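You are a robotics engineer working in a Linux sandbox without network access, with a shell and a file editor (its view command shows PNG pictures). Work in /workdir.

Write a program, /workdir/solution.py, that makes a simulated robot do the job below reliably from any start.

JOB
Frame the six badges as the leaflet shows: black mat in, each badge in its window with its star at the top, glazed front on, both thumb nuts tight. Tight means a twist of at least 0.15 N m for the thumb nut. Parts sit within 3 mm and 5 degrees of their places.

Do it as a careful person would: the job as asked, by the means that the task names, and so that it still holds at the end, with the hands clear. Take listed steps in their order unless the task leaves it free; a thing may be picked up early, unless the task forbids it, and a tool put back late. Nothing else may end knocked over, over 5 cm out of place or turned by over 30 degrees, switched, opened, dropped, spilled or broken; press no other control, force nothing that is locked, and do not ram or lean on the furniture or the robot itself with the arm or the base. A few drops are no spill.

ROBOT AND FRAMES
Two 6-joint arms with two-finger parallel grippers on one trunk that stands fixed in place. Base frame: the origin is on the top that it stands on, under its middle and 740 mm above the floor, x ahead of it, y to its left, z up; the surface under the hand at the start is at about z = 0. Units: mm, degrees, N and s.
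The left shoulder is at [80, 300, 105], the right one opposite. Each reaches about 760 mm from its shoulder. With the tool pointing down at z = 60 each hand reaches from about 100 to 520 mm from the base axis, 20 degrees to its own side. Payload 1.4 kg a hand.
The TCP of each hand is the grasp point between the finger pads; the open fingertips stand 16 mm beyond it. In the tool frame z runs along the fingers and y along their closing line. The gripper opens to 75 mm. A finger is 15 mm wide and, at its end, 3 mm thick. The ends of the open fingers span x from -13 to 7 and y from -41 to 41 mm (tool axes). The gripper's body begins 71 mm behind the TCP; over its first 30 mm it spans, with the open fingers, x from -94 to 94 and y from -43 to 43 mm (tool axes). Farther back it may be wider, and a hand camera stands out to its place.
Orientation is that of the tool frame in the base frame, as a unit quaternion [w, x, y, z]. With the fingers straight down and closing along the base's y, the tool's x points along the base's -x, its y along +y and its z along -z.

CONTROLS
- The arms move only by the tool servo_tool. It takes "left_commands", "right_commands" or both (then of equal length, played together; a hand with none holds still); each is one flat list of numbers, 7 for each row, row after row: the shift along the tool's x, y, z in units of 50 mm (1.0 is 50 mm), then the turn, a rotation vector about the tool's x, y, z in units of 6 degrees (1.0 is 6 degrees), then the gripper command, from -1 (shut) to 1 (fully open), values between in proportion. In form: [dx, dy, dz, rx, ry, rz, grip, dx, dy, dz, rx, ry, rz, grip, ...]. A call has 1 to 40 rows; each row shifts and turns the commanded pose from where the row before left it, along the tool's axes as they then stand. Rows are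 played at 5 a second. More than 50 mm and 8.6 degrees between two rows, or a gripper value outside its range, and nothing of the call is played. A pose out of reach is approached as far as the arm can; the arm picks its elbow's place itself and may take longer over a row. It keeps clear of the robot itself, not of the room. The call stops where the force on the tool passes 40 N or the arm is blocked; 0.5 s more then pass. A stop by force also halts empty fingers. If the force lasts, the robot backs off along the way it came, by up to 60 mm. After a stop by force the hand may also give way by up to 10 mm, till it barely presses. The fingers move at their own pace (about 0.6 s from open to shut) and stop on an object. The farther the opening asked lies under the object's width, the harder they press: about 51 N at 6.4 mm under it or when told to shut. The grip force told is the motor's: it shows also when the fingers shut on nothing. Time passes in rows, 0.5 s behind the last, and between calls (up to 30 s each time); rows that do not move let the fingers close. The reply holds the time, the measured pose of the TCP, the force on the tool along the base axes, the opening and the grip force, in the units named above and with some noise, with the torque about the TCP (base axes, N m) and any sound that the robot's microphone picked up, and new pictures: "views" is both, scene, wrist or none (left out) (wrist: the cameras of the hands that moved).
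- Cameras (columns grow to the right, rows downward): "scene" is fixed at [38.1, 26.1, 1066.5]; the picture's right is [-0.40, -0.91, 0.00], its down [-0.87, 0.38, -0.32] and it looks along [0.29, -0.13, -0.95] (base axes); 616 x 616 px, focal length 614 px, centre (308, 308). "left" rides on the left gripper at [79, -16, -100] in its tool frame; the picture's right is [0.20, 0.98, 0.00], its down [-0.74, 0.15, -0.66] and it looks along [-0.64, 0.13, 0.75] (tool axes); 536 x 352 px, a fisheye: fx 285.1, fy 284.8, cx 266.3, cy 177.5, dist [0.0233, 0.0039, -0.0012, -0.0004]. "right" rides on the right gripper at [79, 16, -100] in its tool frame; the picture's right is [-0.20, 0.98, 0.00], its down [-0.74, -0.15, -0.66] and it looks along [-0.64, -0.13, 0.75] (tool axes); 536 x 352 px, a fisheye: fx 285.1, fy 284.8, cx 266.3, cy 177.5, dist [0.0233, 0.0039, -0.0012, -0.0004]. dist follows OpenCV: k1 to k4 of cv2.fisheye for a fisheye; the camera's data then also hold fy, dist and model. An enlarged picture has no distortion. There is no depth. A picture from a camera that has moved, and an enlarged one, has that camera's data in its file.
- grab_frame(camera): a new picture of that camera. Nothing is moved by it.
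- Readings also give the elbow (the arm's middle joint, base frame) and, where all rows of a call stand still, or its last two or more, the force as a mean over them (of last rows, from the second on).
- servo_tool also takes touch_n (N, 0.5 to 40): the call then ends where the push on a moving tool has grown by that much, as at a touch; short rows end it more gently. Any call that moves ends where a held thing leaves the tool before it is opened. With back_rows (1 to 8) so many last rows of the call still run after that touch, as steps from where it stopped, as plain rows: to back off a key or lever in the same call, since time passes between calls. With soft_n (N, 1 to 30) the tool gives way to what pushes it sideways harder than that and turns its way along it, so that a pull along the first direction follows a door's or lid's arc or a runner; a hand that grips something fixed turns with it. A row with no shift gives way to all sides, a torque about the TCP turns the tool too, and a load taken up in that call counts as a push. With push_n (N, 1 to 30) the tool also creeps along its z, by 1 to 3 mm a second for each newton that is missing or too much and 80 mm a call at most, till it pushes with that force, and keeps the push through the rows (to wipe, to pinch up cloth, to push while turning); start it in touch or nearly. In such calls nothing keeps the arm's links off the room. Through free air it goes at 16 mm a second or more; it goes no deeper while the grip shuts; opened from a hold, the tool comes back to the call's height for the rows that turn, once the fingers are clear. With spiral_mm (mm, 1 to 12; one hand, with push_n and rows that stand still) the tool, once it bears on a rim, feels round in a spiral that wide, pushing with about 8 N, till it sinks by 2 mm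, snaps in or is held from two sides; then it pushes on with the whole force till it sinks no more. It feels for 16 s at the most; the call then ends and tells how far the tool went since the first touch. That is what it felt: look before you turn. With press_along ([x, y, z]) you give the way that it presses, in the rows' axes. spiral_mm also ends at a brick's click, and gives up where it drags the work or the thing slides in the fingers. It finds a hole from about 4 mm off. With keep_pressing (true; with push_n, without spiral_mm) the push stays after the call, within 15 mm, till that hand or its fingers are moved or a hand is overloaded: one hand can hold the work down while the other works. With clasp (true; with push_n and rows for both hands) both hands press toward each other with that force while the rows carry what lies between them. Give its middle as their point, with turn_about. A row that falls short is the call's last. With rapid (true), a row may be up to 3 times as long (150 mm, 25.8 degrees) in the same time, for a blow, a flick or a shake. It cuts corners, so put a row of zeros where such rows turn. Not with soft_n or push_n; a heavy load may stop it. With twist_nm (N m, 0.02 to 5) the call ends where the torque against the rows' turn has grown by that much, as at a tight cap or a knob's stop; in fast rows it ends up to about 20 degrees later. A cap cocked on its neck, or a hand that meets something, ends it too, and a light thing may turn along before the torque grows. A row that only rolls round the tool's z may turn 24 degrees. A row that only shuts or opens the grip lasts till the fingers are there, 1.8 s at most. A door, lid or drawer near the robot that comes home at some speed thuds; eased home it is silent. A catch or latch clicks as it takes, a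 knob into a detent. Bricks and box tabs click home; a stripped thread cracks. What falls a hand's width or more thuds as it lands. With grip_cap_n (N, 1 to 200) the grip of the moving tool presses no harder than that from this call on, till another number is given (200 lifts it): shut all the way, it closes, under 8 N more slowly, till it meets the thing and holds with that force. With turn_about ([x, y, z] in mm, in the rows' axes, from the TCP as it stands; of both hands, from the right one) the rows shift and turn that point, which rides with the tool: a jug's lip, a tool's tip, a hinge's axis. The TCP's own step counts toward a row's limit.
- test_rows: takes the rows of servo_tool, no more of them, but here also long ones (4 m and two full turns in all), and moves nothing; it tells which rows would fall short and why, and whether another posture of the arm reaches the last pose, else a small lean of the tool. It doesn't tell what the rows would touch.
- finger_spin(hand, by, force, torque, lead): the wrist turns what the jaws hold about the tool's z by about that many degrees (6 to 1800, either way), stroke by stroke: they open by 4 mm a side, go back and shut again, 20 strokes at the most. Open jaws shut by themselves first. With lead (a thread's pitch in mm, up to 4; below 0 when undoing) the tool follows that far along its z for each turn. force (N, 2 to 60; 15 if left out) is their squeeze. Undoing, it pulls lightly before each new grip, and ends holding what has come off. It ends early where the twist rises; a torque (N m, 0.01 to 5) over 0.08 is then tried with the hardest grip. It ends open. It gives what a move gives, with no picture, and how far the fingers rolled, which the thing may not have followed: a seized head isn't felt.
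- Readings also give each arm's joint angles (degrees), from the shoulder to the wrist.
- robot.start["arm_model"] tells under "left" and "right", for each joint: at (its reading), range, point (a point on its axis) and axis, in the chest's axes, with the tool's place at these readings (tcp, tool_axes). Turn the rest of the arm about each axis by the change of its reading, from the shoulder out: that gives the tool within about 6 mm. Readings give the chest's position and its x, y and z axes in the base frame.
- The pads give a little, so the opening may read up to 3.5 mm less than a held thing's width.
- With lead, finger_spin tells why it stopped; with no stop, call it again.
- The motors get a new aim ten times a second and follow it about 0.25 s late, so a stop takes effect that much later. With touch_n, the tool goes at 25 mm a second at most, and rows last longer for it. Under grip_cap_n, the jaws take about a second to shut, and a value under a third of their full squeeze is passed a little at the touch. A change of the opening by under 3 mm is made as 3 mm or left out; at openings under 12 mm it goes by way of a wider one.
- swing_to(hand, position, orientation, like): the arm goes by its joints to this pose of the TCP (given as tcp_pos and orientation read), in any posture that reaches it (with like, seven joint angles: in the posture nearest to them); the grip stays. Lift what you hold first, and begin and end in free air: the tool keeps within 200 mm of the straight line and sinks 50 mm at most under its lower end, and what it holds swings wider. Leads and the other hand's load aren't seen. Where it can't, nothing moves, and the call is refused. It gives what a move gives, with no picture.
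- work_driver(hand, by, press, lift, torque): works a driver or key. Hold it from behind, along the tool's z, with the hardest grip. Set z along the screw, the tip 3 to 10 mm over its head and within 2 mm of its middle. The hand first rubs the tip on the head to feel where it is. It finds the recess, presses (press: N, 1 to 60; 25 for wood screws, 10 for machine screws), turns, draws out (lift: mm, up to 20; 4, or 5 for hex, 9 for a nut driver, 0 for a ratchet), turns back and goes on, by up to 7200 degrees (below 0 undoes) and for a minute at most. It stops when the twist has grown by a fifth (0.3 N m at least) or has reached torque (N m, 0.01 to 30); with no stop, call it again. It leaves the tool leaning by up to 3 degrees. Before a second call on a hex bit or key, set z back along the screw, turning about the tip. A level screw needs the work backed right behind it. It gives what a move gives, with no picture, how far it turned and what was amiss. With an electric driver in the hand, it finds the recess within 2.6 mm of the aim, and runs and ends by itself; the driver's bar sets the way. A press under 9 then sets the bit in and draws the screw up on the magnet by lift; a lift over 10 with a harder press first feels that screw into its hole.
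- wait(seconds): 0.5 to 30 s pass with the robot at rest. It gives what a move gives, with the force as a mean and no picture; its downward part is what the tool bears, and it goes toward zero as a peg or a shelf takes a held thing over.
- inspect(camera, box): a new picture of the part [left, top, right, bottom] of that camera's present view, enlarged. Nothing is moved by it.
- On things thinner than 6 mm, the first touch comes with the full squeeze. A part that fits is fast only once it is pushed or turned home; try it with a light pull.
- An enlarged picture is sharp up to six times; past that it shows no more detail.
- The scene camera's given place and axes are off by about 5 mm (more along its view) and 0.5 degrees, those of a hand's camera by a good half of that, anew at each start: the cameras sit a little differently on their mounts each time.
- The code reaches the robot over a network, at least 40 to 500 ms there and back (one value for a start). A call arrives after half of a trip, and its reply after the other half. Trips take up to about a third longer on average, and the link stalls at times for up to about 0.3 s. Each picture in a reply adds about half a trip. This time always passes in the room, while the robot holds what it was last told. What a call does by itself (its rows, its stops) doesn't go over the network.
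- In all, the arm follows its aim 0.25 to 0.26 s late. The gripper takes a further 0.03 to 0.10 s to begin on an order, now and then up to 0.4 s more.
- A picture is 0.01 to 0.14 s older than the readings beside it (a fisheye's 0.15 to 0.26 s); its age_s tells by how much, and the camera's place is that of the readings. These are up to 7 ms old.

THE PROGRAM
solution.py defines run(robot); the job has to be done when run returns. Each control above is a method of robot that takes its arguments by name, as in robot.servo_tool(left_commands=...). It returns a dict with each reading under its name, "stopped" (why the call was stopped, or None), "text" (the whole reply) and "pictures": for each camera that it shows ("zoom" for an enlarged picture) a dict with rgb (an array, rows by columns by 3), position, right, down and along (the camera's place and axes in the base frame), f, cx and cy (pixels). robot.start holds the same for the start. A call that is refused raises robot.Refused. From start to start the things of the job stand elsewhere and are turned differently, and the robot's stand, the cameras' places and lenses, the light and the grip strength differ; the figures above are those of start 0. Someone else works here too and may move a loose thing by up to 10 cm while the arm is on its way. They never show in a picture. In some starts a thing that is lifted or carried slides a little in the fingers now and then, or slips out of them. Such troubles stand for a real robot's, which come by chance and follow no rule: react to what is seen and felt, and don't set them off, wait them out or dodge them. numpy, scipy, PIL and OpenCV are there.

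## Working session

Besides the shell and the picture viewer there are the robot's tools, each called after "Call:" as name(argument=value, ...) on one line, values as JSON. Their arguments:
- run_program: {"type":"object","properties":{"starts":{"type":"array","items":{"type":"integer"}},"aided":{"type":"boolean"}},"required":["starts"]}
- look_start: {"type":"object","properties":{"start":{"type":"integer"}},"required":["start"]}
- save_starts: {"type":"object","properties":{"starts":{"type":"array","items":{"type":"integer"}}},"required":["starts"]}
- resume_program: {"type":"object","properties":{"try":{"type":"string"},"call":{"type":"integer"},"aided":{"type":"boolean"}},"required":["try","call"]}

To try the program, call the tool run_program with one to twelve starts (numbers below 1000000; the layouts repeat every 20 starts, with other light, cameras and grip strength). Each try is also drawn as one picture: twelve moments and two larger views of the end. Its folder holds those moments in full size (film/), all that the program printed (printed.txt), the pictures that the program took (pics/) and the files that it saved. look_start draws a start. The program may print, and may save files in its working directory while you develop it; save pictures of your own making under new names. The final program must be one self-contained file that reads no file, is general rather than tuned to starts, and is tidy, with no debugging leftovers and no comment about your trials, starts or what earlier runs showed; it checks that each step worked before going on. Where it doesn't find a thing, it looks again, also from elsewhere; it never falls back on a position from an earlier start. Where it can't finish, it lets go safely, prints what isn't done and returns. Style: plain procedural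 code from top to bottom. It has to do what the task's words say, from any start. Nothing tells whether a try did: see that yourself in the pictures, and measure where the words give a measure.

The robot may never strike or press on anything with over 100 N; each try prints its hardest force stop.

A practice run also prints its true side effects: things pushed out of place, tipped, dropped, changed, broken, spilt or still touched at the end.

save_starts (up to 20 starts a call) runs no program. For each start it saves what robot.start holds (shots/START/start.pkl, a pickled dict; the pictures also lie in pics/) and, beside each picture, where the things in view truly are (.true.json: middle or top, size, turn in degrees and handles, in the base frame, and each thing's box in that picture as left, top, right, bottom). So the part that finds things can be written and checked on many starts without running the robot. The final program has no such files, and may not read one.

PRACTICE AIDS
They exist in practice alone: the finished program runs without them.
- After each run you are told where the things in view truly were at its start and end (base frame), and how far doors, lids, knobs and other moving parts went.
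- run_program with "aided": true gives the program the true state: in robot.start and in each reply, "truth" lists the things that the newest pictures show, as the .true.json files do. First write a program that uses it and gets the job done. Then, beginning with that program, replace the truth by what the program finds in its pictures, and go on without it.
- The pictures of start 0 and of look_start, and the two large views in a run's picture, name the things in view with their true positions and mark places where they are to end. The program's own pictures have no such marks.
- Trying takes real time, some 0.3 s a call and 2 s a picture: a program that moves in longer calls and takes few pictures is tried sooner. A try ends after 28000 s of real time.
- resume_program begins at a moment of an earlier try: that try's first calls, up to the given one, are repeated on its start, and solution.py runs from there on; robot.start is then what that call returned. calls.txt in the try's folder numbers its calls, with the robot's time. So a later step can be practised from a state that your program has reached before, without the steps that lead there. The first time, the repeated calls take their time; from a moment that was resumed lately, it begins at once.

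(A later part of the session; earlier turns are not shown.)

```bash
cd /workdir; cat src/e_handle.py
```

```text
# ---------------------------------------------------------------- choosing a grasp

def grasps(kind):
    """Tool poses in a thing's frame, each with a cost."""
    if kind == "mat":
        return [(tilt + abs(y) / 10, hand_pose((0, y, -6), yaw, tilt))
                for y in (0, -61, 61) for yaw in (90, -90) for tilt in range(0, 25, 2)]
    if kind == "front":
        return [(tilt + (x > 0) * 20, hand_pose((x, 0, -9), yaw, tilt))
                for x in (-75, 75) for yaw in (90, -90) for tilt in range(0, 21, 4)]
    if kind == "nut":
        return [(0, hand_pose((0, 0, -9), yaw)) for yaw in range(-180, 180, 15)]
    return [(tilt, hand_pose((0, 0, -5.7 + 0.08 * tilt), yaw, tilt))
            for yaw in range(-180, 180, 15) for tilt in range(0, 15, 2)]


def finger_room(frame, gap, name):
    """How far the fingers, opened to gap, stay from the other things, and the gripper from the trunk."""
    sides = [(7, 3, 16), (-7, 3, 16), (7, 5, 6), (-4, 5, 6), (-14.5, 5, 6), (7, 9, -9), (-26, 9, -9)]
    points = carry(frame, [(x, side * (gap / 2 + y), z) for x, y, z in sides for side in (-1, 1)])
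    body = carry(frame, block((-94, 0, 110), (-45, 45), [-90]))
    room = np.hypot(body[:, 0], body[:, 1]).min() - TRUNK_RADIUS
    for other, place in things.items():
        if other in (name, "mat"):
            continue
        x, y, _ = np.abs(carry(inverse(place), points)).T
        if other in ("box", "front"):
            aside = np.abs(np.maximum(x - 75, y - 105)) - 10
        else:
            aside = np.hypot(x, y) - (BADGE_RADIUS if other in WINDOWS else NUT_RADIUS)
        room = min(room, np.maximum(aside, 2 * (points[:, 2] - place[2, 3])).min())
    return room


def roll_of(hand, frame):
    """How far the tool in this pose is rolled from looking away from its arm's axis."""
    return wrapped(yaw_of(frame) + 180 - bearing(hand, frame[:3, 3])[0])


def turned_for(hand, place, grasp, roll=0.0):
    """The place, turned about its upright axis so that the hand in this grasp has that roll."""
    return moved(place, turn=(0, 0, roll - roll_of(hand, place @ grasp)))


def staleness(name, frame):
    """A cost for coming at a thing from a side that has failed before."""
    return sum(3 * (abs(wrapped(yaw - yaw_of(frame))) < 20) for other, yaw in failures if other == name)


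def choose_straddle(name):
    """A hand and an upright grasp across the disc of a badge or nut that lies askew."""
    frame, options = things[name], []
    middle = carry(frame, (0, 0, -4.5))
    tips = middle - (0, 0, min(5, (middle[2] - carry(frame, np.vstack(solids(name)))[:, 2].min()) / 2))
    hand, lean = nearest_hand(tips), np.degrees(np.arctan2(frame[1, 2], frame[0, 2]))
    for yaw in range(0, 360, 15 if tilt_of(frame) > 180 - ASKEW else 180):
        goal = hand_pose(tips, lean + yaw)
        roll = abs(roll_of(hand, goal))
        if roll < 105:
            crowding = 3 * max(0, 3 - finger_room(goal, GRIPS[kind_of(name)][0], name))
            options.append((crowding + roll / 40 + staleness(name, goal), goal))
    goal = min(options, key=lambda option: option[0])[1]
    goal[:3, :3] = tool(hand, solve_leaning(hand, raised(goal, 20), 4.0))[:3, :3]
    return hand, inverse(frame) @ moved(goal, tips - carry(goal, (0, 0, FINGERTIP)))


def choose_grasp(name, goal, any_turn):
    """The hand and the grasp that serve best both where the thing lies and at goal, or None."""
    kind = kind_of(name)
    opening, width, _ = GRIPS[kind]
    options = []
    for cost, grasp in grasps(kind):
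        start = things[name] @ grasp
        cost += 3 * max(0, 3 - finger_room(start, opening, name)) + staleness(name, start)
        for hand in arms:
            end = (turned_for(hand, goal, grasp) if any_turn else goal) @ grasp
            roll = max(abs(roll_of(hand, frame)) for frame in (start, end))
            if roll < 113 and max(bearing(hand, frame[:3, 3])[1] for frame in (start, end)) < 570:
                crowding = 3 * max(0, 3 - finger_room(end, width + 4, name))
                options.append((cost + crowding + roll / 40, hand, grasp, (start, end)))
    for _, hand, grasp, ends in sorted(options, key=lambda option: option[0]):
        if all(solve(hand, raised(end, height), 4.0) is not None for end in ends for height in (HOVER[kind], 0)):
            return hand, grasp
    return None


# ---------------------------------------------------------------- picking up and setting down

def look_over(hand, name, frame, margin=8):
    """A picture of a thing in this pose."""
    return look(hand, carry(frame, np.vstack(solids(name)) * (1 + margin / SIZES[kind_of(name)])))


def shape_of(name):
    """The shape by which a thing is measured as it now lies."""
    return name if name in WINDOWS and tilt_of(things[name]) > 90 else kind_of(name)


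def find_near(name, picture, spread):
    """Looks for a thing within 25 mm of its noted pose. A thing that shows no turn keeps the noted one."""
    before = things[name]
    found = spot(picture, name, carry(before, np.vstack(solids(name))).max(0) * (0, 0, 1) + before[:3, 3] * (1, 1, 0),
                 25, spread)
    if found and shape_of(name) in ("nut", *WINDOWS):
        things[name] = spun_like(things[name], before)
    return found


def track(name, picture, tilt=0.7):
    """Measures a thing anew near the pose in which it was last seen. Its tilt is good to about tilt."""
    frame, share = measure([picture], shape_of(name), things[name], (4, 4, 3, tilt, tilt, 2), 5)
    if share > 0.65:
        things[name] = frame
    elif not find_near(name, picture, (20, 20, 6, tilt, tilt, 6)):
        raise RuntimeError(f"the {name} is not where it was")


def check_hold(hand, picture):
    """Measures how the held thing sits in the fingers, and marks what it hides."""
    arm = arms[hand]
    name = arm["held"]
    if not holds(hand):
        raise RuntimeError(f"the {name} is no longer in the hand")
    guess = tool(hand) @ arm["in hand"]
    frame, share = measure([picture], kind_of(name), guess, (4, 4, 3, 4, 4, 4), 4)
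    if name == "nut" and tilt_of(inverse(guess) @ frame) < 6.5:  # a smaller tilt is not told from its chamfer
        frame, share = measure([picture], "nut", guess, (3, 3, 2, 0.3, 0.3, 0.1), 4)
    if share < 0.6:
        raise RuntimeError(f"the {name} has shifted in the hand")
    arm["in hand"], things[name] = inverse(tool(hand)) @ frame, frame
    cover(picture, frame, solids(name))


def holds(hand):
    arm = arms[hand]
    return arm["held"] is not None and abs(arm["gap"] - GRIPS[kind_of(arm["held"])][1]) < 5


def grip(hand, name, grasp):
    """Shuts the fingers, which centre the thing between them."""
    arm = arms[hand]
    set_gap(hand, 0, GRIPS[kind_of(name)][2])
    arm["held"], arm["in hand"] = name, inverse(tool(hand)) @ things[name]
    arm["in hand"][1, 3] = inverse(grasp)[1, 3]
    if not holds(hand):
        raise RuntimeError(f"the fingers missed the {name}")


def pick_up(hand, name, grasp):
    """Takes the thing. Gives False, with the hand empty, if it is not where it was seen."""
    arm, kind = arms[hand], kind_of(name)
    planned = things[name]
    failures.append((name, yaw_of(planned @ grasp)))
    set_gap(hand, GRIPS[kind][0])
    travel(hand, raised(planned @ grasp, 45))
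    if not find_near(name, look_over(hand, name, planned, 25), arm["spread"]):
        search(name)
        return False
    if np.abs(difference(things[name], planned)[3:]).max() > (15 if tilt_of(planned) > ASKEW else 8):
        return False
    if tilt_of(planned) > ASKEW:
        grasp = inverse(things[name]) @ moved(planned @ grasp, difference(things[name], planned)[:3])
    rim = carry(things[name], np.vstack(solids(name)))[:, 2].max()
    above = 5 + rim - carry(things[name] @ grasp, (0, 0, FINGERTIP))[2]
    for _ in range(3):
        settle(hand, raised(things[name] @ grasp, min(above, 40)), 1.0, 2)
        track(name, look_over(hand, name, things[name]))
        goal = things[name] @ grasp
        error = difference(goal, tool(hand))
        if np.linalg.norm(error[:2]) > 12 or np.abs(error[3:]).max() > 8:
            return False
        if np.linalg.norm(error[:2]) < (1.2 if kind == "nut" else 2.0):
            break
    expect_free(sink(hand, goal[2, 3]))
    arm["taken from"] = things[name]
    grip(hand, name, grasp)
    expect_free(sink(hand, goal[2, 3] + 14, 3))
    failures.pop()
    return True


def carry_over(hand, goal, height, within=2.0):
    """Brings the held thing to height above goal."""
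    arm = arms[hand]
    target = raised(goal, height) @ inverse(arm["in hand"])
    if np.linalg.norm(difference(target, tool(hand))[:2]) > 15:
        travel(hand, raised(target, 8))
    return settle(hand, target, within, 3 if within > 1 else 6, SIZES[kind_of(arm["held"])])


def lower(hand, goal):
    """Takes the held thing straight down to goal's height, and on until it rests."""
    expect_free(sink(hand, (goal @ inverse(arms[hand]["in hand"]))[2, 3] + 1))
    for _ in range(6):
        height = tool(hand)[2, 3]
        expect_free(sink(hand, height - 2.5, 1.0))
        if height - tool(hand)[2, 3] < 1.2:
            return


def let_go(hand):
    """Opens a little and draws the fingers straight up."""
    arm = arms[hand]
    things[arm["held"]] = tool(hand) @ arm["in hand"]
    set_gap(hand, max(arm["gap"], GRIPS[kind_of(arm["held"])][1]) + 5)
    arm["held"] = None
    sink(hand, tool(hand)[2, 3] + 22, 4)


def set_down(hand, place):
    carry_over(hand, place, 12)
    lower(hand, place)
    let_go(hand)


def spare_places(name):
    """Free places on the table before the board, where either hand can take a badge or nut."""
    others = [frame for other, frame in things.items() if other != name]
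    for y in (0, 50, -50, 100, -100):
        place = pose((things["box"][0, 3] - 130 - SIZES[kind_of(name)], y, THICKNESS[kind_of(name)]))
        if all(np.linalg.norm(difference(frame, place)[:2]) > 75 for frame in others):
            yield place


def relay(name):
    """Lays a thing aside for the hand that can bring it to its place."""
    for place in spare_places(name) if kind_of(name) in ("badge", "nut") else ():
        choice = choose_grasp(name, place, True)
        if choice:
            hand, grasp = choice
            if pick_up(hand, name, grasp):
                set_down(hand, turned_for(hand, place, grasp))
            return
    del things[name]
    raise RuntimeError(f"no hand reaches the {name}")


def hand_over(giver):
    """Passes a thing that was taken upside down to the other hand, which takes it from the opposite side."""
    taker, name, in_hand = OTHER[giver], arms[giver]["held"], arms[giver]["in hand"]
    grasp = hand_pose((0, 0, -8 if name == "nut" else -6), 0)
    meeting = hand_pose((290, 20 * SIDE[giver], 200), -90 * SIDE[giver], 90) @ pose((0, 0, 20))
    travel(giver, meeting @ inverse(spun_like(in_hand, np.eye(4))))
    set_gap(taker, GRIPS[kind_of(name)][0])
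    frame = meeting @ pose(turn=(0, 0, 90))
    go_over(taker, frame @ pose((0, 0, 50)) @ grasp)
    for distance in (22, 14):
        picture = look_over(taker, name, frame, 25)
        picture["pose"] = inverse(frame) @ picture["pose"]
        if not spot(picture, name, np.zeros(3), 25, (20, 20, 10, 2, 2, 6)) or tilt_of(things[name]) > 20:
            raise RuntimeError(f"the {taker} hand does not see the {name} in the other")
        things[name], frame = frame @ things[name], frame @ pose(things[name][:3, 3])
        settle(taker, frame @ pose((0, 0, distance)) @ grasp, 1.0, 3)
    expect_free(follow(taker, line(taker, tool(taker), frame @ grasp, 2)))
    arms[taker]["taken from"] = next(spare_places(name))
    grip(taker, name, grasp)
    set_gap(giver, arms[giver]["gap"] + 14)
    arms[giver]["held"] = None
    expect_free(follow(giver, line(giver, tool(giver), tool(giver) @ pose((0, 0, -50)), 6)))
    return taker


def set_upright(name):
    """Takes a badge or nut that lies askew and lays it aside, tipped so far that it comes to rest upright."""
    hand, grasp = choose_straddle(name)
    if not pick_up(hand, name, grasp):
        return
    if tilt_of(things[name]) > 125:
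        hand = hand_over(hand)
    x, _, z = arms[hand]["in hand"][:3, 2]
    tips = min(spare_places(name), key=lambda place: bearing(hand, place[:3, 3])[1])[:3, 3]
    frame = hand_pose(tips, -90 * SIDE[hand], np.clip(np.degrees(np.arctan2(-x, -z)), -28, 28))
    place = frame @ arms[hand]["in hand"]
    set_down(hand, raised(place, -carry(place, np.vstack(solids(name)))[:, 2].min()))
    search(name)


def fetch(name, goal):
    """Takes the thing in a hand that can bring it to goal, and gives that hand."""
    if name not in things:
        search(name)
    for _ in range(8):
        if kind_of(name) in ("badge", "nut") and tilt_of(things[name]) > ASKEW:
            set_upright(name)
            continue
        choice = choose_grasp(name, goal, name == "nut")
        if choice is None:
            relay(name)
        elif pick_up(choice[0], name, choice[1]):
            return choice[0]
    raise RuntimeError(f"the {name} could not be picked up")


def free_hands():
    """After a mishap: puts back what a hand still holds, and notes where a lost thing fell."""
    take_readings(robot.wait(seconds=1.0))
    for hand, arm in arms.items():
        name = arm["held"]
        if name and holds(hand):
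            set_down(hand, arm["taken from"])
        elif name:
            lost = levelled(tool(hand) @ arm["in hand"])
            things[name], arm["held"] = raised(lost, arm["taken from"][2, 3] - lost[2, 3]), None
        if arm["grip"] == -1:
            set_gap(hand, arm["gap"] + 8)
```

```bash
cd /workdir; cat src/f_steps.py
```

```text
# ---------------------------------------------------------------- the leaflet's steps

def place_of(name):
    """Where a part belongs."""
    x, y = {**WINDOWS, **STUDS}.get(name, (0, 0))
    bed = {"front": 0, "nut": THICKNESS["front"]}.get(kind_of(name), -BOX_DEPTH)
    return things["box"] @ pose((x, y, bed + THICKNESS[kind_of(name)]))


def misplacement(name):
    """How far a part is from its place, along that place's axes."""
    return difference(inverse(place_of(name)) @ things[name], np.eye(4))


def put_mat():
    hand = fetch("mat", place_of("mat"))
    for height in (HOVER["mat"] + 8, HOVER["mat"]):
        carry_over(hand, place_of("mat"), height)
        picture = look_over(hand, "box", things["box"])
        check_hold(hand, picture)
        track("box", picture)
    carry_over(hand, place_of("mat"), HOVER["mat"] - 2, 0.8)
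    expect_free(sink(hand, (place_of("mat") @ inverse(arms[hand]["in hand"]))[2, 3] + 2))
    let_go(hand)
    travel(hand, raised(tool(hand), 40))
    picture = look_over(hand, "box", things["box"])
    track("box", picture)
    cover(picture, things["box"], solids("box"))
    things["mat"] = place_of("mat")
    track("mat", picture, 4)
    error = misplacement("mat")
    return abs(error[2]) < 2.5 and np.abs(error[3:5]).max() < 1.5


def track_window(name, picture):
    """Measures the badge's window anew, and moves the box's pose along with it."""
    guess = raised(place_of(name), THICKNESS["mat"] - THICKNESS["badge"])
    frame, share = measure([picture], "window", guess, (4, 4, 2, 0.3, 0.3, 0.01), 5)
    if share < 0.6:
        raise RuntimeError(f"the window for the {name} badge does not show")
    things["box"] = moved(things["box"], difference(frame, guess)[:3])


def badge_is_in(name):
    """So near its window, a badge lies level only if it has dropped in."""
    error = misplacement(name)
    return np.linalg.norm(error[:3]) < 8 and np.linalg.norm(error[3:5]) < 2.3 and abs(error[5]) < 3


def put_badge(name):
    hand = fetch(name, place_of(name))
    carry_over(hand, place_of(name), HOVER["badge"])
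    picture = look_over(hand, name, raised(place_of(name), 8), 14)
    check_hold(hand, picture)
    track_window(name, picture)
    carry_over(hand, place_of(name), 8, 0.7)
    expect_free(sink(hand, (place_of(name) @ inverse(arms[hand]["in hand"]))[2, 3] + 0.5))
    let_go(hand)
    things[name] = place_of(name)
    track(name, look_over(hand, name, things[name]), 5)
    return badge_is_in(name)


def look_from_above():
    """A picture of the box in which all six windows show between the fingers."""
    set_gap("left", 75)
    travel("left", hand_pose(carry(things["box"], (-8, 62, 100)), yaw_of(things["box"]) - 90))
    return look_over("left", "box", things["box"])


def survey_badges():
    """Measures all badges against the box and sets anew any that has shifted."""
    track("box", look_from_above())
    for name in WINDOWS:
        picture = look_over("left", name, place_of(name), 14)
        if not spot(picture, name, place_of(name)[:3, 3], 12, (4, 4, 3, 5, 5, 6)) or not badge_is_in(name):
            put_badge(name)
            return False
        seats[name] = inverse(things["box"]) @ things[name]
    return True


def track_display(picture):
    """Measures the box anew by the badges, which still show when the front hides its rails."""
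    frame, share = measure([picture], "display", things["box"], (4, 4, 3, 1, 1, 2), 5)
    if share < 0.5:
        raise RuntimeError("the badges do not show through the glass")
    things["box"] = frame


def watch_front(hand):
    """How far the held front is from its place."""
    picture = look_over(hand, "box", things["box"])
    check_hold(hand, picture)
    track_display(picture)
    return misplacement("front")


def front_is_on():
    """Looks from above whether the front lies flush on the box."""
    picture = look_from_above()
    frame, share = measure([picture], "front", place_of("front"), (4, 4, 4, 2, 2, 2), 5)
    if share < 0.65 or not has_right_inside(picture, "front", frame):
        return False
    things["front"] = frame
    cover(picture, frame, solids("front"))
    track_display(picture)
    error = misplacement("front")
    return np.abs(error[:3]).max() < 2.5 and np.abs(error[3:]).max() < 1.5


def put_front():
    if "front" in things and np.linalg.norm(misplacement("front")[:2]) < 15 and front_is_on():
        return True
    hand = fetch("front", place_of("front"))
    carry_over(hand, place_of("front"), HOVER["front"] + 4)
    watch_front(hand)
    for x, y in NUDGES:
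        carry_over(hand, place_of("front") @ pose((x, y, 0)), STUD_HEIGHT + 3.5, 0.6)
        tips = tool(hand)[2, 3] - watch_front(hand)[2] + STUD_HEIGHT
        expect_free(sink(hand, tips - 7, 1.5))
        error = watch_front(hand)
        if error[2] + STUD_Y * abs(np.radians(error[3])) < STUD_HEIGHT - 2.5:
            lower(hand, place_of("front"))
            let_go(hand)
            return front_is_on()
        expect_free(sink(hand, tips + 5))
    raise RuntimeError("the front does not go onto the studs")


def track_closed_box(hand):
    """Measures the box anew by the front that lies on it."""
    picture = look_over(hand, "front", place_of("front"), 4)
    frame, share = measure([picture], "front", place_of("front"), (4, 4, 3, 1, 1, 2), 5)
    if share < 0.65:
        raise RuntimeError("the box is not where it was")
    things["front"], things["box"] = frame, frame @ pose((0, 0, -THICKNESS["front"]))


def watch_nut(hand, name):
    """How far the held nut is from its seat on the stud of that name."""
    track_closed_box(hand)
    check_hold(hand, look_over(hand, "nut", tool(hand) @ arms[hand]["in hand"], 12))
    return difference(things["nut"], place_of(name))[:3]


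def stroke(hand):
    """Turns the gripped nut clockwise and opens. Gives the angle at which it was tight, or None."""
    start = tool(hand)
    turns = np.linspace(0, -STROKE_ROLL - roll_of(hand, start), 31)[1:]
    reply = follow(hand, [solve_leaning(hand, moved(start, (0, 0, PITCH * turn / 360), (0, 0, turn))) for turn in turns],
                   twist_nm=TWIST)
    set_gap(hand, 44)
    if reply["stopped"] and "torque" in reply["stopped"]:
        return abs(wrapped(yaw_of(start) - yaw_of(tool(hand))))
    return expect_free(reply)


def find_stud(hand, name):
    """How far the stud, seen from under the held nut, stands from the middle of its hole in the front."""
    track_closed_box(hand)
    picture = look_over(hand, "nut", raised(tool(hand) @ arms[hand]["in hand"], -5), 14)
    check_hold(hand, picture)
    guess = things["box"] @ pose((*STUDS[name], STUD_HEIGHT))
    frame, share = fit([picture], "stud", guess, (2, 2, 0.05, 0.1, 0.1, 0.1), 2.5)
    if share < 0.6:
        raise RuntimeError(f"the stud for the {name} does not show")
    return difference(frame, guess)[:3]


def start_nut(name):
    """Lines a loose nut up just over the stud's tip and lets it settle on. Pushed on, it would jolt the badges."""
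    hand = fetch("nut", place_of(name))
    arm = arms[hand]
    carry_over(hand, turned_for(hand, place_of(name), inverse(arm["in hand"]), STROKE_ROLL), HOVER["nut"])
    offset = find_stud(hand, name)
    for attempt in range(8):
        goal = turned_for(hand, moved(place_of(name), offset), inverse(arm["in hand"]), STROKE_ROLL)
        carry_over(hand, goal, 10.8, 0.4)
        error = watch_nut(hand, name) - offset
        if np.linalg.norm(error[:2]) < 0.5 + 0.04 * attempt and error[2] < 11.8 + 0.1 * attempt:
            return let_go(hand)
    raise RuntimeError(f"the {name} could not be lined up with its stud")


def look_at_stud(hand, name):
    """Brings the open fingers over the stud, rolled back for a stroke. Notes the nut on it, if there is one."""
    if abs(arms[hand]["gap"] - 44) > 3:
        set_gap(hand, 44)
    grasp = hand_pose((0, 0, 12), 0)
    travel(hand, turned_for(hand, place_of(name), grasp, STROKE_ROLL) @ grasp)
    track_closed_box(hand)
    guess = raised(place_of(name), 3)
    frame, share = fit([look_over(hand, name, guess, 12)], "nut", guess, (1, 1, 4, 0.3, 0.3, 0.1), 4)
    things.pop(name, None)
    if share > 0.45 and np.linalg.norm(difference(frame, guess)[:2]) < 3:
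        things[name] = frame
        things.pop("nut", None)
    return name in things


def put_nut(name):
    """Runs a nut down its stud, until two strokes in a row end on the full twist."""
    hand, was_tight = nearest_hand(place_of(name)[:3, 3]), False
    if not look_at_stud(hand, name):
        start_nut(name)
    grasp = hand_pose((0, 0, -8), 0)
    for _ in range(16):
        if not look_at_stud(hand, name):
            raise RuntimeError(f"the {name} is not on its stud")
        settle(hand, turned_for(hand, things[name], grasp, STROKE_ROLL) @ grasp, 1.5, 3)
        set_gap(hand, 0, 40)
        if abs(arms[hand]["gap"] - GRIPS["nut"][1]) > 4:
            raise RuntimeError(f"the fingers missed the {name}")
        angle = stroke(hand)
        if was_tight and angle is not None and angle < 60:
            return misplacement(name)[2] < 2.5
        was_tight = angle is not None
    return False
```

```bash
cd /workdir; for s in 72 73 77 78 80 81 83 87; do echo "=== $s"; grep -nE 'XX|DROP|TRUTH|STEP.*False|hand_over|set_upright' runs/028_start$s/log.txt | cut -c1-170 | head -28; done
```

```text
=== 72
113:[118  293s] DROP yellow share 1.01 tilt 0 at [370.37  52.64  47.42]
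114:[118  293s] XX put_badge induced drop
117:[121  296s] TRUTH yellow souvenir badge [374.0, 60.0, 19.0] yaw -99.0 tilt 0
260:[267  644s] DROP blue share 0.50 tilt 0 at [324.16  -9.31  81.61]
261:[267  644s] XX put_badge induced drop
264:[270  647s] TRUTH blue souvenir badge [329.0, 6.0, 27.0] yaw -95.0 tilt 0
325:[319  758s] DROP front share 1.24 tilt 0 at [266.79  56.95  82.76]
326:[319  758s] XX put_front induced drop
329:[322  761s] TRUTH glazed front [338.0, 62.0, 57.0] yaw -90.0 tilt 16
430:[385  939s] XX put_front the front could not be picked up
523:[443 1102s] XX put_front the front could not be picked up
612:[501 1262s] XX put_front the front could not be picked up
701:[559 1424s] XX put_front the front could not be picked up
789:[617 1585s] XX put_front the front could not be picked up
880:[675 1744s] XX put_front the front could not be picked up
972:[733 1904s] XX put_front the front could not be picked up
973:[733 1904s] STEP put_front False
=== 73
62:[ 63  141s] DROP mat share 0.41 tilt 0 at [358.29 -91.44  81.42]
63:[ 63  141s] XX put_mat induced drop
66:[ 66  144s] TRUTH window mat [365.0, -90.0, 27.0] yaw -93.0 tilt 4
116:[109  237s] DROP green share 0.19 tilt 0 at [ 243.42 -109.6    83.14]
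117:[109  237s] XX put_badge induced drop
120:[112  240s] TRUTH green souvenir badge [247.0, -103.0, 17.0] yaw -73.0 tilt 10
161:[148  312s] DROP yellow share 0.35 tilt 0 at [ 304.52 -152.     84.62]
162:[148  312s] XX put_badge induced drop
165:[151  315s] TRUTH yellow souvenir badge [323.0, -178.0, 20.0] yaw 128.0 tilt 158
177:[158  334s] > set_upright yellow
189:[167  350s] > hand_over right
190:[167  350s] XX hand_over the right hand cannot reach [290. -30. 195.]
204:[177  369s] > set_upright yellow
217:[187  391s] > hand_over right
432:[369  768s] DROP front share 1.02 tilt 0 at [208.32  53.59  81.55]
433:[369  768s] XX put_front induced drop
436:[372  771s] TRUTH glazed front [284.0, 55.0, 56.0] yaw -91.0 tilt 16
511:[430  895s] DROP nut share 1.04 tilt 0 at [287.79 160.66  88.92]
512:[430  895s] XX start_nut induced drop
515:[433  898s] TRUTH thumb nut [242.0, 275.0, 16.0] yaw -90.0 tilt 0
516:[433  898s] TRUTH thumb nut [301.0, 164.0, 52.0] yaw -30.0 tilt 45
554:[464  970s] DROP nut share 0.54 tilt 0 at [255.85 215.18  83.83]
555:[464  970s] XX start_nut induced drop
558:[467  973s] TRUTH thumb nut [270.0, 219.0, 16.0] yaw -28.0 tilt 0
559:[467  973s] TRUTH thumb nut [301.0, 164.0, 52.0] yaw -30.0 tilt 45
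587:[493 1026s] XX start_nut the stud for the left nut does not show
618:[522 1086s] XX start_nut a move was stopped: stopped in row 4 (left hand): the held thing left the tool; the commanded pose is now the measured one
645:[547 1136s] XX start_nut the stud for the left nut does not show
=== 77
113:[115  286s] DROP yellow share 0.53 tilt 73 at [ 334.58 -107.69  119.21]
114:[115  286s] XX put_badge induced drop
117:[118  289s] TRUTH yellow souvenir badge [384.0, -84.0, 17.0] yaw -175.0 tilt 11
190:[187  463s] DROP orange share 0.26 tilt 73 at [ 312.7  -161.81  122.66]
191:[187  463s] XX put_badge induced drop
194:[190  466s] TRUTH orange souvenir badge [297.0, -234.0, 13.0] yaw 30.0 tilt 0
308:[297  722s] DROP front share 1.06 tilt 0 at [260.81  52.65  81.81]
309:[297  722s] XX put_front induced drop
312:[300  725s] TRUTH glazed front [342.0, 54.0, 58.0] yaw -92.0 tilt 0
401:[373  903s] DROP nut share 1.19 tilt 0 at [333.74 165.97  85.44]
402:[373  903s] XX start_nut induced drop
405:[376  907s] TRUTH thumb nut [292.0, 275.0, 16.0] yaw -90.0 tilt 0
406:[376  907s] TRUTH thumb nut [335.0, 225.0, 16.0] yaw 117.0 tilt 180
423:[389  937s] > set_upright nut
438:[400  964s] > hand_over left
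478:[442 1081s] DROP nut share 1.20 tilt 0 at [337.94 160.16  87.37]
479:[442 1081s] XX start_nut induced drop
482:[445 1085s] TRUTH thumb nut [292.0, 275.0, 16.0] yaw -90.0 tilt 0
483:[445 1085s] TRUTH thumb nut [361.0, 202.0, 16.0] yaw 174.0 tilt 180
503:[458 1120s] > set_upright nut
516:[464 1135s] > set_upright nut
528:[473 1157s] > hand_over left
625:[571 1413s] DROP nut share 0.62 tilt 51 at [273.83 -45.8   89.22]
626:[571 1413s] XX start_nut induced drop
629:[574 1416s] TRUTH thumb nut [289.0, 5.0, 42.0] yaw 180.0 tilt 90
630:[574 1416s] TRUTH thumb nut [342.0, 164.0, 55.0] yaw 125.0 tilt 0
646:[589 1454s] > set_upright nut
689:[628 1551s] XX start_nut the stud for the right nut does not show
=== 78
58:[ 62  166s] DROP mat share 0.60 tilt 0 at [383.22 -28.37  81.07]
59:[ 62  166s] XX put_mat induced drop
62:[ 65  169s] TRUTH window mat [386.0, -43.0, 29.0] yaw -89.0 tilt 0
108:[109  280s] DROP green share 0.83 tilt 56 at [340.2  -17.28  91.12]
109:[109  280s] XX put_badge induced drop
112:[112  283s] TRUTH green souvenir badge [322.0, 67.0, 22.0] yaw 95.0 tilt 171
139:[147  377s] > set_upright green
155:[159  403s] > hand_over left
163:[173  442s] XX hand_over the left hand cannot reach [294.  37. 199.]
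166:[174  444s] XX set_down the left hand cannot reach [293.  32. 199.]
169:[175  446s] XX set_down the left hand cannot reach [293.  32. 199.]
172:[176  449s] XX set_down the left hand cannot reach [293.  32. 199.]
175:[177  451s] XX set_down the left hand cannot reach [293.  32. 199.]
178:[178  453s] XX set_down the left hand cannot reach [293.  32. 200.]
181:[179  455s] XX set_down the left hand cannot reach [293.  32. 200.]
182:[179  455s] STEP green False
186:[180  457s] XX set_down the left hand cannot reach [293.  32. 200.]
=== 80
91:[ 92  220s] DROP green share 0.85 tilt 67 at [338.33 -66.74 110.03]
92:[ 92  220s] XX put_badge induced drop
95:[ 95  224s] TRUTH green souvenir badge [422.0, 140.0, 23.0] yaw 61.0 tilt 30
152:[196  451s] XX search the green is nowhere to be seen
=== 81
58:[ 63  165s] DROP mat share 0.68 tilt 0 at [327.68 -67.84  79.74]
59:[ 63  165s] XX put_mat induced drop
62:[ 66  168s] TRUTH window mat [343.0, -76.0, 38.0] yaw -93.0 tilt 16
178:[168  411s] DROP orange share 0.75 tilt 48 at [ 259.31 -105.2    82.27]
179:[168  411s] XX put_badge induced drop
182:[171  414s] TRUTH orange souvenir badge [259.0, -163.0, 13.0] yaw 37.0 tilt 180
196:[181  440s] > set_upright orange
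209:[192  466s] > hand_over right
282:[266  652s] DROP blue share 0.48 tilt 77 at [267.37 -72.24 131.4 ]
283:[266  652s] XX put_badge induced drop
286:[269  655s] TRUTH blue souvenir badge [300.0, -33.0, 25.0] yaw 40.0 tilt 170
300:[279  684s] > set_upright blue
312:[288  707s] > hand_over right
320:[298  738s] XX hand_over the right hand cannot reach [297. -38. 200.]
323:[299  740s] XX set_down the right hand cannot reach [297. -33. 201.]
326:[300  742s] XX set_down the right hand cannot reach [297. -33. 201.]
329:[301  744s] XX set_down the right hand cannot reach [297. -33. 201.]
332:[302  747s] XX set_down the right hand cannot reach [297. -33. 201.]
335:[303  749s] XX set_down the right hand cannot reach [297. -32. 201.]
338:[304  751s] XX set_down the right hand cannot reach [297. -32. 201.]
339:[304  751s] STEP blue False
343:[305  753s] XX set_down the right hand cannot reach [297. -32. 201.]
=== 83
59:[ 62  169s] DROP mat share 0.56 tilt 0 at [381.62 -20.65  80.99]
60:[ 62  169s] XX put_mat induced drop
63:[ 65  172s] TRUTH window mat [390.0, 46.0, 29.0] yaw -90.0 tilt 0
87:[ 83  216s] XX put_mat the box is not where it was
119:[108  279s] XX put_mat the box is not where it was
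223:[193  498s] XX pick_up the yellow is not where it was
248:[217  563s] DROP yellow share 0.45 tilt 0 at [258.11 107.11  82.39]
249:[217  563s] XX put_badge induced drop
252:[220  566s] TRUTH yellow souvenir badge [260.0, 102.0, 31.0] yaw -95.0 tilt 0
313:[275  694s] DROP orange share 0.64 tilt 66 at [303.79  14.51 102.84]
314:[275  694s] XX put_badge induced drop
317:[278  698s] TRUTH orange souvenir badge [322.0, 20.0, 17.0] yaw -168.0 tilt 12
475:[424 1047s] DROP front share 0.74 tilt 0 at [295.34 232.71  88.55]
476:[424 1047s] XX put_front induced drop
479:[427 1050s] TRUTH glazed front [366.0, 227.0, 51.0] yaw -90.0 tilt 10
734:[664 1631s] XX put_front the front could not be picked up
977:[859 2122s] XX put_front the front could not be picked up
1260:[1096 2704s] XX put_front the front could not be picked up
1562:[1351 3330s] XX put_front the front could not be picked up
1822:[1558 3828s] XX put_front the front could not be picked up
2079:[1777 4354s] XX put_front the front could not be picked up
2322:[1967 4819s] XX put_front the front could not be picked up
2323:[1967 4819s] STEP put_front False
=== 87
58:[ 62  157s] DROP mat share 0.66 tilt 0 at [322.97 -24.54  80.08]
59:[ 62  157s] XX put_mat induced drop
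62:[ 65  160s] TRUTH window mat [330.0, -33.0, 29.0] yaw -84.0 tilt 0
129:[128  310s] DROP yellow share 0.38 tilt 63 at [ 274.7  -147.27  108.33]
130:[128  310s] XX put_badge induced drop
133:[131  313s] TRUTH yellow souvenir badge [407.0, -202.0, 13.0] yaw 17.0 tilt 180
163:[145  354s] > set_upright yellow
175:[153  374s] XX pick_up the fingers missed the yellow
188:[162  396s] > set_upright yellow
200:[170  414s] > hand_over right
208:[181  448s] XX hand_over the right hand cannot reach [292. -39. 199.]
211:[183  456s] XX set_down the left hand cannot reach [145.   1.  83.]
214:[184  458s] XX set_down the left hand cannot reach [145.   1.  83.]
217:[185  460s] XX set_down the left hand cannot reach [145.   1.  83.]
220:[186  462s] XX set_down the left hand cannot reach [145.   1.  83.]
223:[187  465s] XX set_down the left hand cannot reach [145.   1.  83.]
224:[187  465s] STEP yellow False
228:[188  467s] XX set_down the left hand cannot reach [145.   1.  83.]
```

```bash
cd /workdir; cat dev/off.py dev/show.py; cat dev/x9.py | head -60; cat dev/x7.py
```

```text
"offline helpers: loads the program's parts"
import sys,os,glob,pickle,types,json,time
import numpy as np, cv2
from PIL import Image
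np.set_printoptions(linewidth=200,suppress=True,precision=2)
M=types.ModuleType('M')
for f in sorted(glob.glob('/workdir/src/[a-z]_*.py')): exec(compile(open(f).read(),f,'exec'),M.__dict__)
globals().update({k:v for k,v in M.__dict__.items() if not k.startswith('__') and k!='robot'})
def fake(start):
    M.robot=types.SimpleNamespace(start=pickle.load(open(f'/workdir/shots/{start%20}/start.pkl','rb')))
    for h in('left','right'): M.set_up_arm(h)
def oldlog(run):
    "pictures of the early experiments"
    out={}; fake(int(run.split('start')[1]))
    for e in pickle.load(open(run+'/log.pkl','rb')):
        p=dict(e['pic']); p['rgb']=np.array(Image.open(f"{run}/{e['name']}.png").convert('RGB'))
        if 'dist' in p: continue
        p['pose']=camera_pose(p); p['free']=np.pad(np.ones(np.array(p['rgb'].shape[:2])-8,np.float32),4)
        p['colour']=cv2.GaussianBlur(p['rgb'].astype(np.float32),(0,0),.7); p['cam']=h=e['cam']
        if h!='scene':
            p['gap']=e['read'][h+'_finger_gap']; p['tool']=p['pose']@inverse(arms[h]['mount']); cover(p,p['tool'],gripper_solids(p['gap']))
            p['joints']=unchain(h,p['tool'],np.array(e['read'][h+'_joint angles'])[JOINTS])
        out[e['name']]=p
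    return out
def draw(p,items=(),scale=1,mask=True,label=None):
    im=cv2.resize(p['rgb'],None,fx=scale,fy=scale,interpolation=cv2.INTER_CUBIC)
    if mask:
        m=cv2.resize(p['free'],None,fx=scale,fy=scale,interpolation=cv2.INTER_NEAREST).astype(np.uint8)
        im[cv2.morphologyEx(m,cv2.MORPH_GRADIENT,np.ones((2,2),np.uint8))>0]=(0,255,255)
    for it in items:
        shape,T=it[:2]; col=it[2] if len(it)>2 else (0,255,0)
        e=outline(shape,carry(inverse(T),p['pose'][:3,3])); u,d=project(p,carry(T,e[:,:3]))
        for a in (u+.5)*scale-.5:
            if np.abs(a).max()<1e4: cv2.circle(im,(int(round(a[0])),int(round(a[1]))),1,col,-1)
    if label: cv2.putText(im,label,(4,16),0,.5,(0,0,0),3); cv2.putText(im,label,(4,16),0,.5,(255,255,255),1)
    return im
def sheet(ims,cols=3,out='/workdir/tmp/a.png',width=1620):
    w=max(i.shape[1] for i in ims); h=max(i.shape[0] for i in ims); rows=(len(ims)+cols-1)//cols
    m=np.zeros((h*rows,w*cols,3),np.uint8)
    for k,i in enumerate(ims): m[(k//cols)*h:(k//cols)*h+i.shape[0],(k%cols)*w:(k%cols)*w+i.shape[1]]=i
    if m.shape[1]>width: m=cv2.resize(m,None,fx=width/m.shape[1],fy=width/m.shape[1],interpolation=cv2.INTER_AREA)
    Image.fromarray(m).save(out)
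def six(T): return np.r_[T[:3,3],difference(T,levelled(T))[3:5],yaw_of(T)]
def bundle(views,shape,model,x0,reach=1.0):
    "views: (picture, pose); model(x, eye) -> edges. Fits the shape's parameters with all poses free."
    x=np.array(x0,float); Ts=[T for _,T in views]
    for it in range(4):
        A=[];b=[];res=[]
        for i,(p,_) in enumerate(views):
            T=Ts[i]; eye=carry(inverse(T),p['pose'][:3,3]); e=model(x,eye)
            pl,n,sh,c=find_edges(p,marking(p['colour'],shape),carry(T,e[:,:3]),e[:,3:]@T[:3,:3].T,reach if it<2 else reach/2); ok=sh&(c>.1)
            f=lambda d,x:((project(p,carry(moved(T,d[:3],d[3:]),model(x,eye)[ok,:3]))[0]-pl[ok])*n[ok]).sum(1)
            d=least_squares(lambda d:np.r_[f(d,x),d*.05],np.zeros(6),loss='cauchy',f_scale=.4).x; r=f(d,x); w=1/np.sqrt(1+(r/.4)**2)
            Jd=np.array([(f(d+k*1e-3,x)-r)/1e-3 for k in np.eye(6)]).T*w[:,None]; Jx=np.array([(f(d,x+k*1e-3)-r)/1e-3 for k in np.eye(len(x))]).T*w[:,None]
            Jx=Jx-Jd@np.linalg.solve(Jd.T@Jd+.0025*np.eye(6),Jd.T@Jx); A.append(Jx); b.append(r*w); res.append(r); Ts[i]=moved(T,d[:3],d[3:])
        A=np.vstack(A); b=np.concatenate(b); H=A.T@A+1e-2*np.eye(len(x)); x=x-np.linalg.solve(H,A.T@b)
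        print(x,'+-',np.sqrt(np.diag(np.linalg.inv(H)))*.5,'med res',np.median(np.abs(np.concatenate(res))).round(3))
    return x,Ts
def rundir(r):
    r=str(r); return r if os.path.isdir(r) else sorted(glob.glob(f'/workdir/runs/{r}*' if '_' not in r else '/workdir/runs/'+r.replace('_','_start') if 'start' not in r else '/workdir/runs/'+r))[-1]
def pic(r,i):
    d=rundir(r); p=pickle.load(open(f'{d}/p{i:03d}.pkl','rb')); p['rgb']=np.array(Image.open(f'{d}/p{i:03d}.png').convert('RGB'))
    p['free']=np.pad(np.ones(np.array(p['rgb'].shape[:2])-8,np.float32),4); p['colour']=cv2.GaussianBlur(p['rgb'].astype(np.float32),(0,0),.7)
    seats.update(p.get('seats',{}))
    if p['arm']: cover(p,p['tool'],gripper_solids(p['arm']['gap']))
    return p
def fits(r):
    out=[]
    with open(rundir(r)+'/fits.pkl','rb') as f:
        while True:
            try: out.append(pickle.load(f))
            except EOFError: return out
def fitpics(r,F):
    P=[pic(r,i) for i in F['ids']]
    for p,m in zip(P,F['free'] or []): p['free']=np.unpackbits(m).reshape(p['free'].shape).astype(np.float32)
    return P
"show.py COLS RUN ids... [RUN ids...]: pictures with their last fits"
from off import *
ims=[]
for a in sys.argv[2:]:
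    if '_' in a: r=a; FF=fits(r); continue
    for i in (range(int(a.split('-')[0]),int(a.split('-')[1])+1) if '-' in a else [int(a)]):
        p=pic(r,i); F=[f for f in FF if i in f['ids'] and f['shape']!='ring' and f['free'] is not None]
        if F: p=fitpics(r,F[-1])[F[-1]['ids'].index(i)]
        ims.append(draw(p,[(f['shape'],f['T'],(0,255,0) if f['q']>.55 else (255,0,0)) for f in F],label=f"{r} #{i} {p['cam']} "+' '.join(f"{f['shape']} {f['q']:.2f}" for f in F[:3])))
sheet(ims,int(sys.argv[1]))
def run(real):
    restore(real, 'mishap3')
    hand = 'right'; arm = arms[hand]
    q = arm['joints']; path = [q + k * np.array([0, -2.5, 4, -1.6, 0, 0]) for k in range(1, 11)]
    follow(hand, path + path[-1:])
    def go(goal, n=8):
        r = follow(hand, list(np.linspace(arm['joints'], goal, n + 1)[1:]) + [goal]); return r
    for j6 in (110, 90, 75, 60, 45, 30, 0, -30, -45, -60, -90):
        go(np.array([30, 25, 65, 74, 87.4, j6]))
        r = go(np.array([30, 25, 65, 85.5, 87.4, j6]), 6)
        say(j6, arm['joints'], r['right_ft_force'], r['right_torque'], [l for l in r['text'].split('\n') if ':' not in l[:22]])
# recovery experiments; the scenario follows from the start number
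def truth(*words):
    r = robot.grab_frame(camera='scene')
    try:
        t = r['truth']; t = t.get('things', t) if isinstance(t, dict) else t
        for t in t:
            if any(w in t['name'] for w in words): say('TRUTH', t['name'], t['centre'], 'yaw', t['yaw'], 'tilt', t['tilt'])
    except Exception as e: say('TRUTH?', e, str(r.get('truth'))[:1500])
for _n in ['hand_over', 'set_upright', 'fetch', 'grip', 'look_again']:
    _BEFORE.append(_n); _AFTER.append(_n); _trace(_n)
_AFTER.append('choose_straddle'); _trace('choose_straddle')
_free_hands = free_hands
def free_hands():
    _D['mishaps'] = _D.get('mishaps', 0) + 1; checkpoint(f"mishap{_D['mishaps']}"); return _free_hands()
_search = search
def search(name):
    try: return _search(name)
    except RuntimeError as e:
        if 'nowhere' in str(e): checkpoint('lost'); raise KeyError(str(e))
        raise
def take(name):
    search(name)
    place = next(spare_places(name)) if kind_of(name) in ('badge', 'nut') else place_of(name)
    for _ in range(3):
        hand, grasp = choose_grasp(name, place, kind_of(name) in ('badge', 'nut'))
        if pick_up(hand, name, grasp): return hand
def drop(hand):
    set_gap(hand, arms[hand]['gap'] + 12); set_gap(hand, 0, 25)
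def flip_by_hands(name):
    giver = take(name); taker = OTHER[giver]; arm = arms[giver]
    over = pose((0, 0, -THICKNESS[kind_of(name)]), (180, 0, 0))
    if name == 'nut': over = pose((0, 0, -NUT_GRIP), (180, 0, 0))
    arm['in hand'] = arm['in hand'] @ over
    global spot
    real_spot = spot
    def blind(picture, name, centre, half, spread):
        ok = real_spot(picture, name, centre + (0, 0, 4.6 if name == 'nut' else 0), half, spread)
        say('  blind: saw', ok, six(things[name]), tilt_of(things[name]))
        things[name] = things[name] @ over if ok and tilt_of(things[name]) > 150 else np.eye(4)
        return True
    spot = blind
    try: hand = hand_over(giver)
    finally: spot = real_spot
    return hand, over
def do_test(name):
    hand = fetch(name, place_of('left nut' if name == 'nut' else name))
    say('FETCHED', hand); truth(name); check_hold(hand, look_over(hand, name, tool(hand) @ arms[hand]['in hand'], 12))
    say('in hand', six(arms[hand]['in hand']))
    set_down(hand, arms[hand]['taken from']); truth(name); return True
def scenario(k):
    name = ['green', 'blue', 'red', 'orange', 'nut', 'nut', 'nut', 'nut', 'nut', 'mat', 'front', 'green'][k]
    if k in (0, 1, 4):
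        hand, over = flip_by_hands(name)
        checkpoint('passed')
        place = next(spare_places(name))
        if k == 1: place = pose((things['box'][0, 3] - 20, things['box'][1, 3] - 160, 9 + 8))
        if name == 'nut': place[2, 3] = NUT_GRIP
        set_down(hand, turned_for(hand, place, inverse(arms[hand]['in hand'])))
        things[name] = things[name] @ over
        raise RuntimeError('test flip')
    hand = take(name); box = things['box'][:3, 3]
    if k in (2, 3, 5, 6, 7, 8):
        tilt = {2: 115, 3: 70, 5: 90, 6: 55, 7: 110, 8: 75}[k]
        z = {2: 120, 3: 70, 5: 90, 6: 55, 7: 110, 8: 70}[k]
        y = box[1] + {2: -150, 3: -130, 5: 150, 6: 160, 7: 140, 8: 0}[k]
        travel(hand, hand_pose((box[0] - (0 if k != 8 else 130), y, 160), -90 * SIDE[hand], tilt))
        expect_free(follow(hand, line(hand, tool(hand), raised(tool(hand), z - 160), 12)))
    elif k == 11:
        goal = things['box'] @ pose((-62, -20, 45), (0, 0, 20))
        travel(hand, turned_for(hand, goal, inverse(arms[hand]['in hand'])) @ inverse(arms[hand]['in hand']))
    else:
        goal = place_of(name) @ pose((15, -60 if name == 'mat' else 45, 50), (0, 0, 12))
        travel(hand, goal @ inverse(arms[hand]['in hand']))
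    drop(hand)
    if k in (2, 3, 5, 6, 7, 8): follow(hand, line(hand, tool(hand), raised(tool(hand), 80), 20))
    raise RuntimeError('test drop')
def recover(k):
    name = ['green', 'blue', 'red', 'orange', 'nut', 'nut', 'nut', 'nut', 'nut', 'mat', 'front', 'green'][k]
    free_hands(); park('left'); park('right'); truth(name); checkpoint('dropped')
    find_box_again(False)
    say('RESULT', persist(put_mat) if name == 'mat' else persist(do_test, name)); truth(name)
    withdraw()
def run(real):
    k = int(_os.getcwd().split('start')[-1]) % 12
    try:
        begin(real); get_ready(); checkpoint('ready')
        try: scenario(k)
        except RuntimeError as e: say('SCENARIO', k, e)
        recover(k)
    except Exception: print(_tb.format_exc()[-900:]); say(_tb.format_exc())
```

```bash
cd /workdir; ls runs/026_start52 | grep -v '^p[0-9]' ; head -5 runs/026_start52/calls.txt | cut -c1-400; grep -c "reach" runs/026_start*/calls.txt; cat runs/026_start52/printed.txt | head
```

```text
calls.txt
film
film.png
fits.pkl
log.txt
pics
printed.txt
solution.py
state_blue.pkl
state_get_ready.pkl
state_green.pkl
state_left_nut.pkl
state_mishap1.pkl
state_mishap2.pkl
state_mishap3.pkl
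state_orange.pkl
state_purple.pkl
state_put_front.pkl
state_put_mat.pkl
state_red.pkl
state_right_nut.pkl
state_survey_badges.pkl
state_yellow.pkl
1 2.5 s servo_tool
2 4.7 s servo_tool
3 6.9 s servo_tool
4 9.1 s servo_tool
5 11.3 s servo_tool
runs/026_start40/calls.txt:0
runs/026_start41/calls.txt:0
runs/026_start42/calls.txt:0
runs/026_start43/calls.txt:0
runs/026_start44/calls.txt:0
runs/026_start45/calls.txt:0
runs/026_start46/calls.txt:0
runs/026_start47/calls.txt:0
runs/026_start49/calls.txt:0
runs/026_start51/calls.txt:0
runs/026_start52/calls.txt:0
runs/026_start53/calls.txt:0
Trouble: the yellow has shifted in the hand.
The badges are framed.
```

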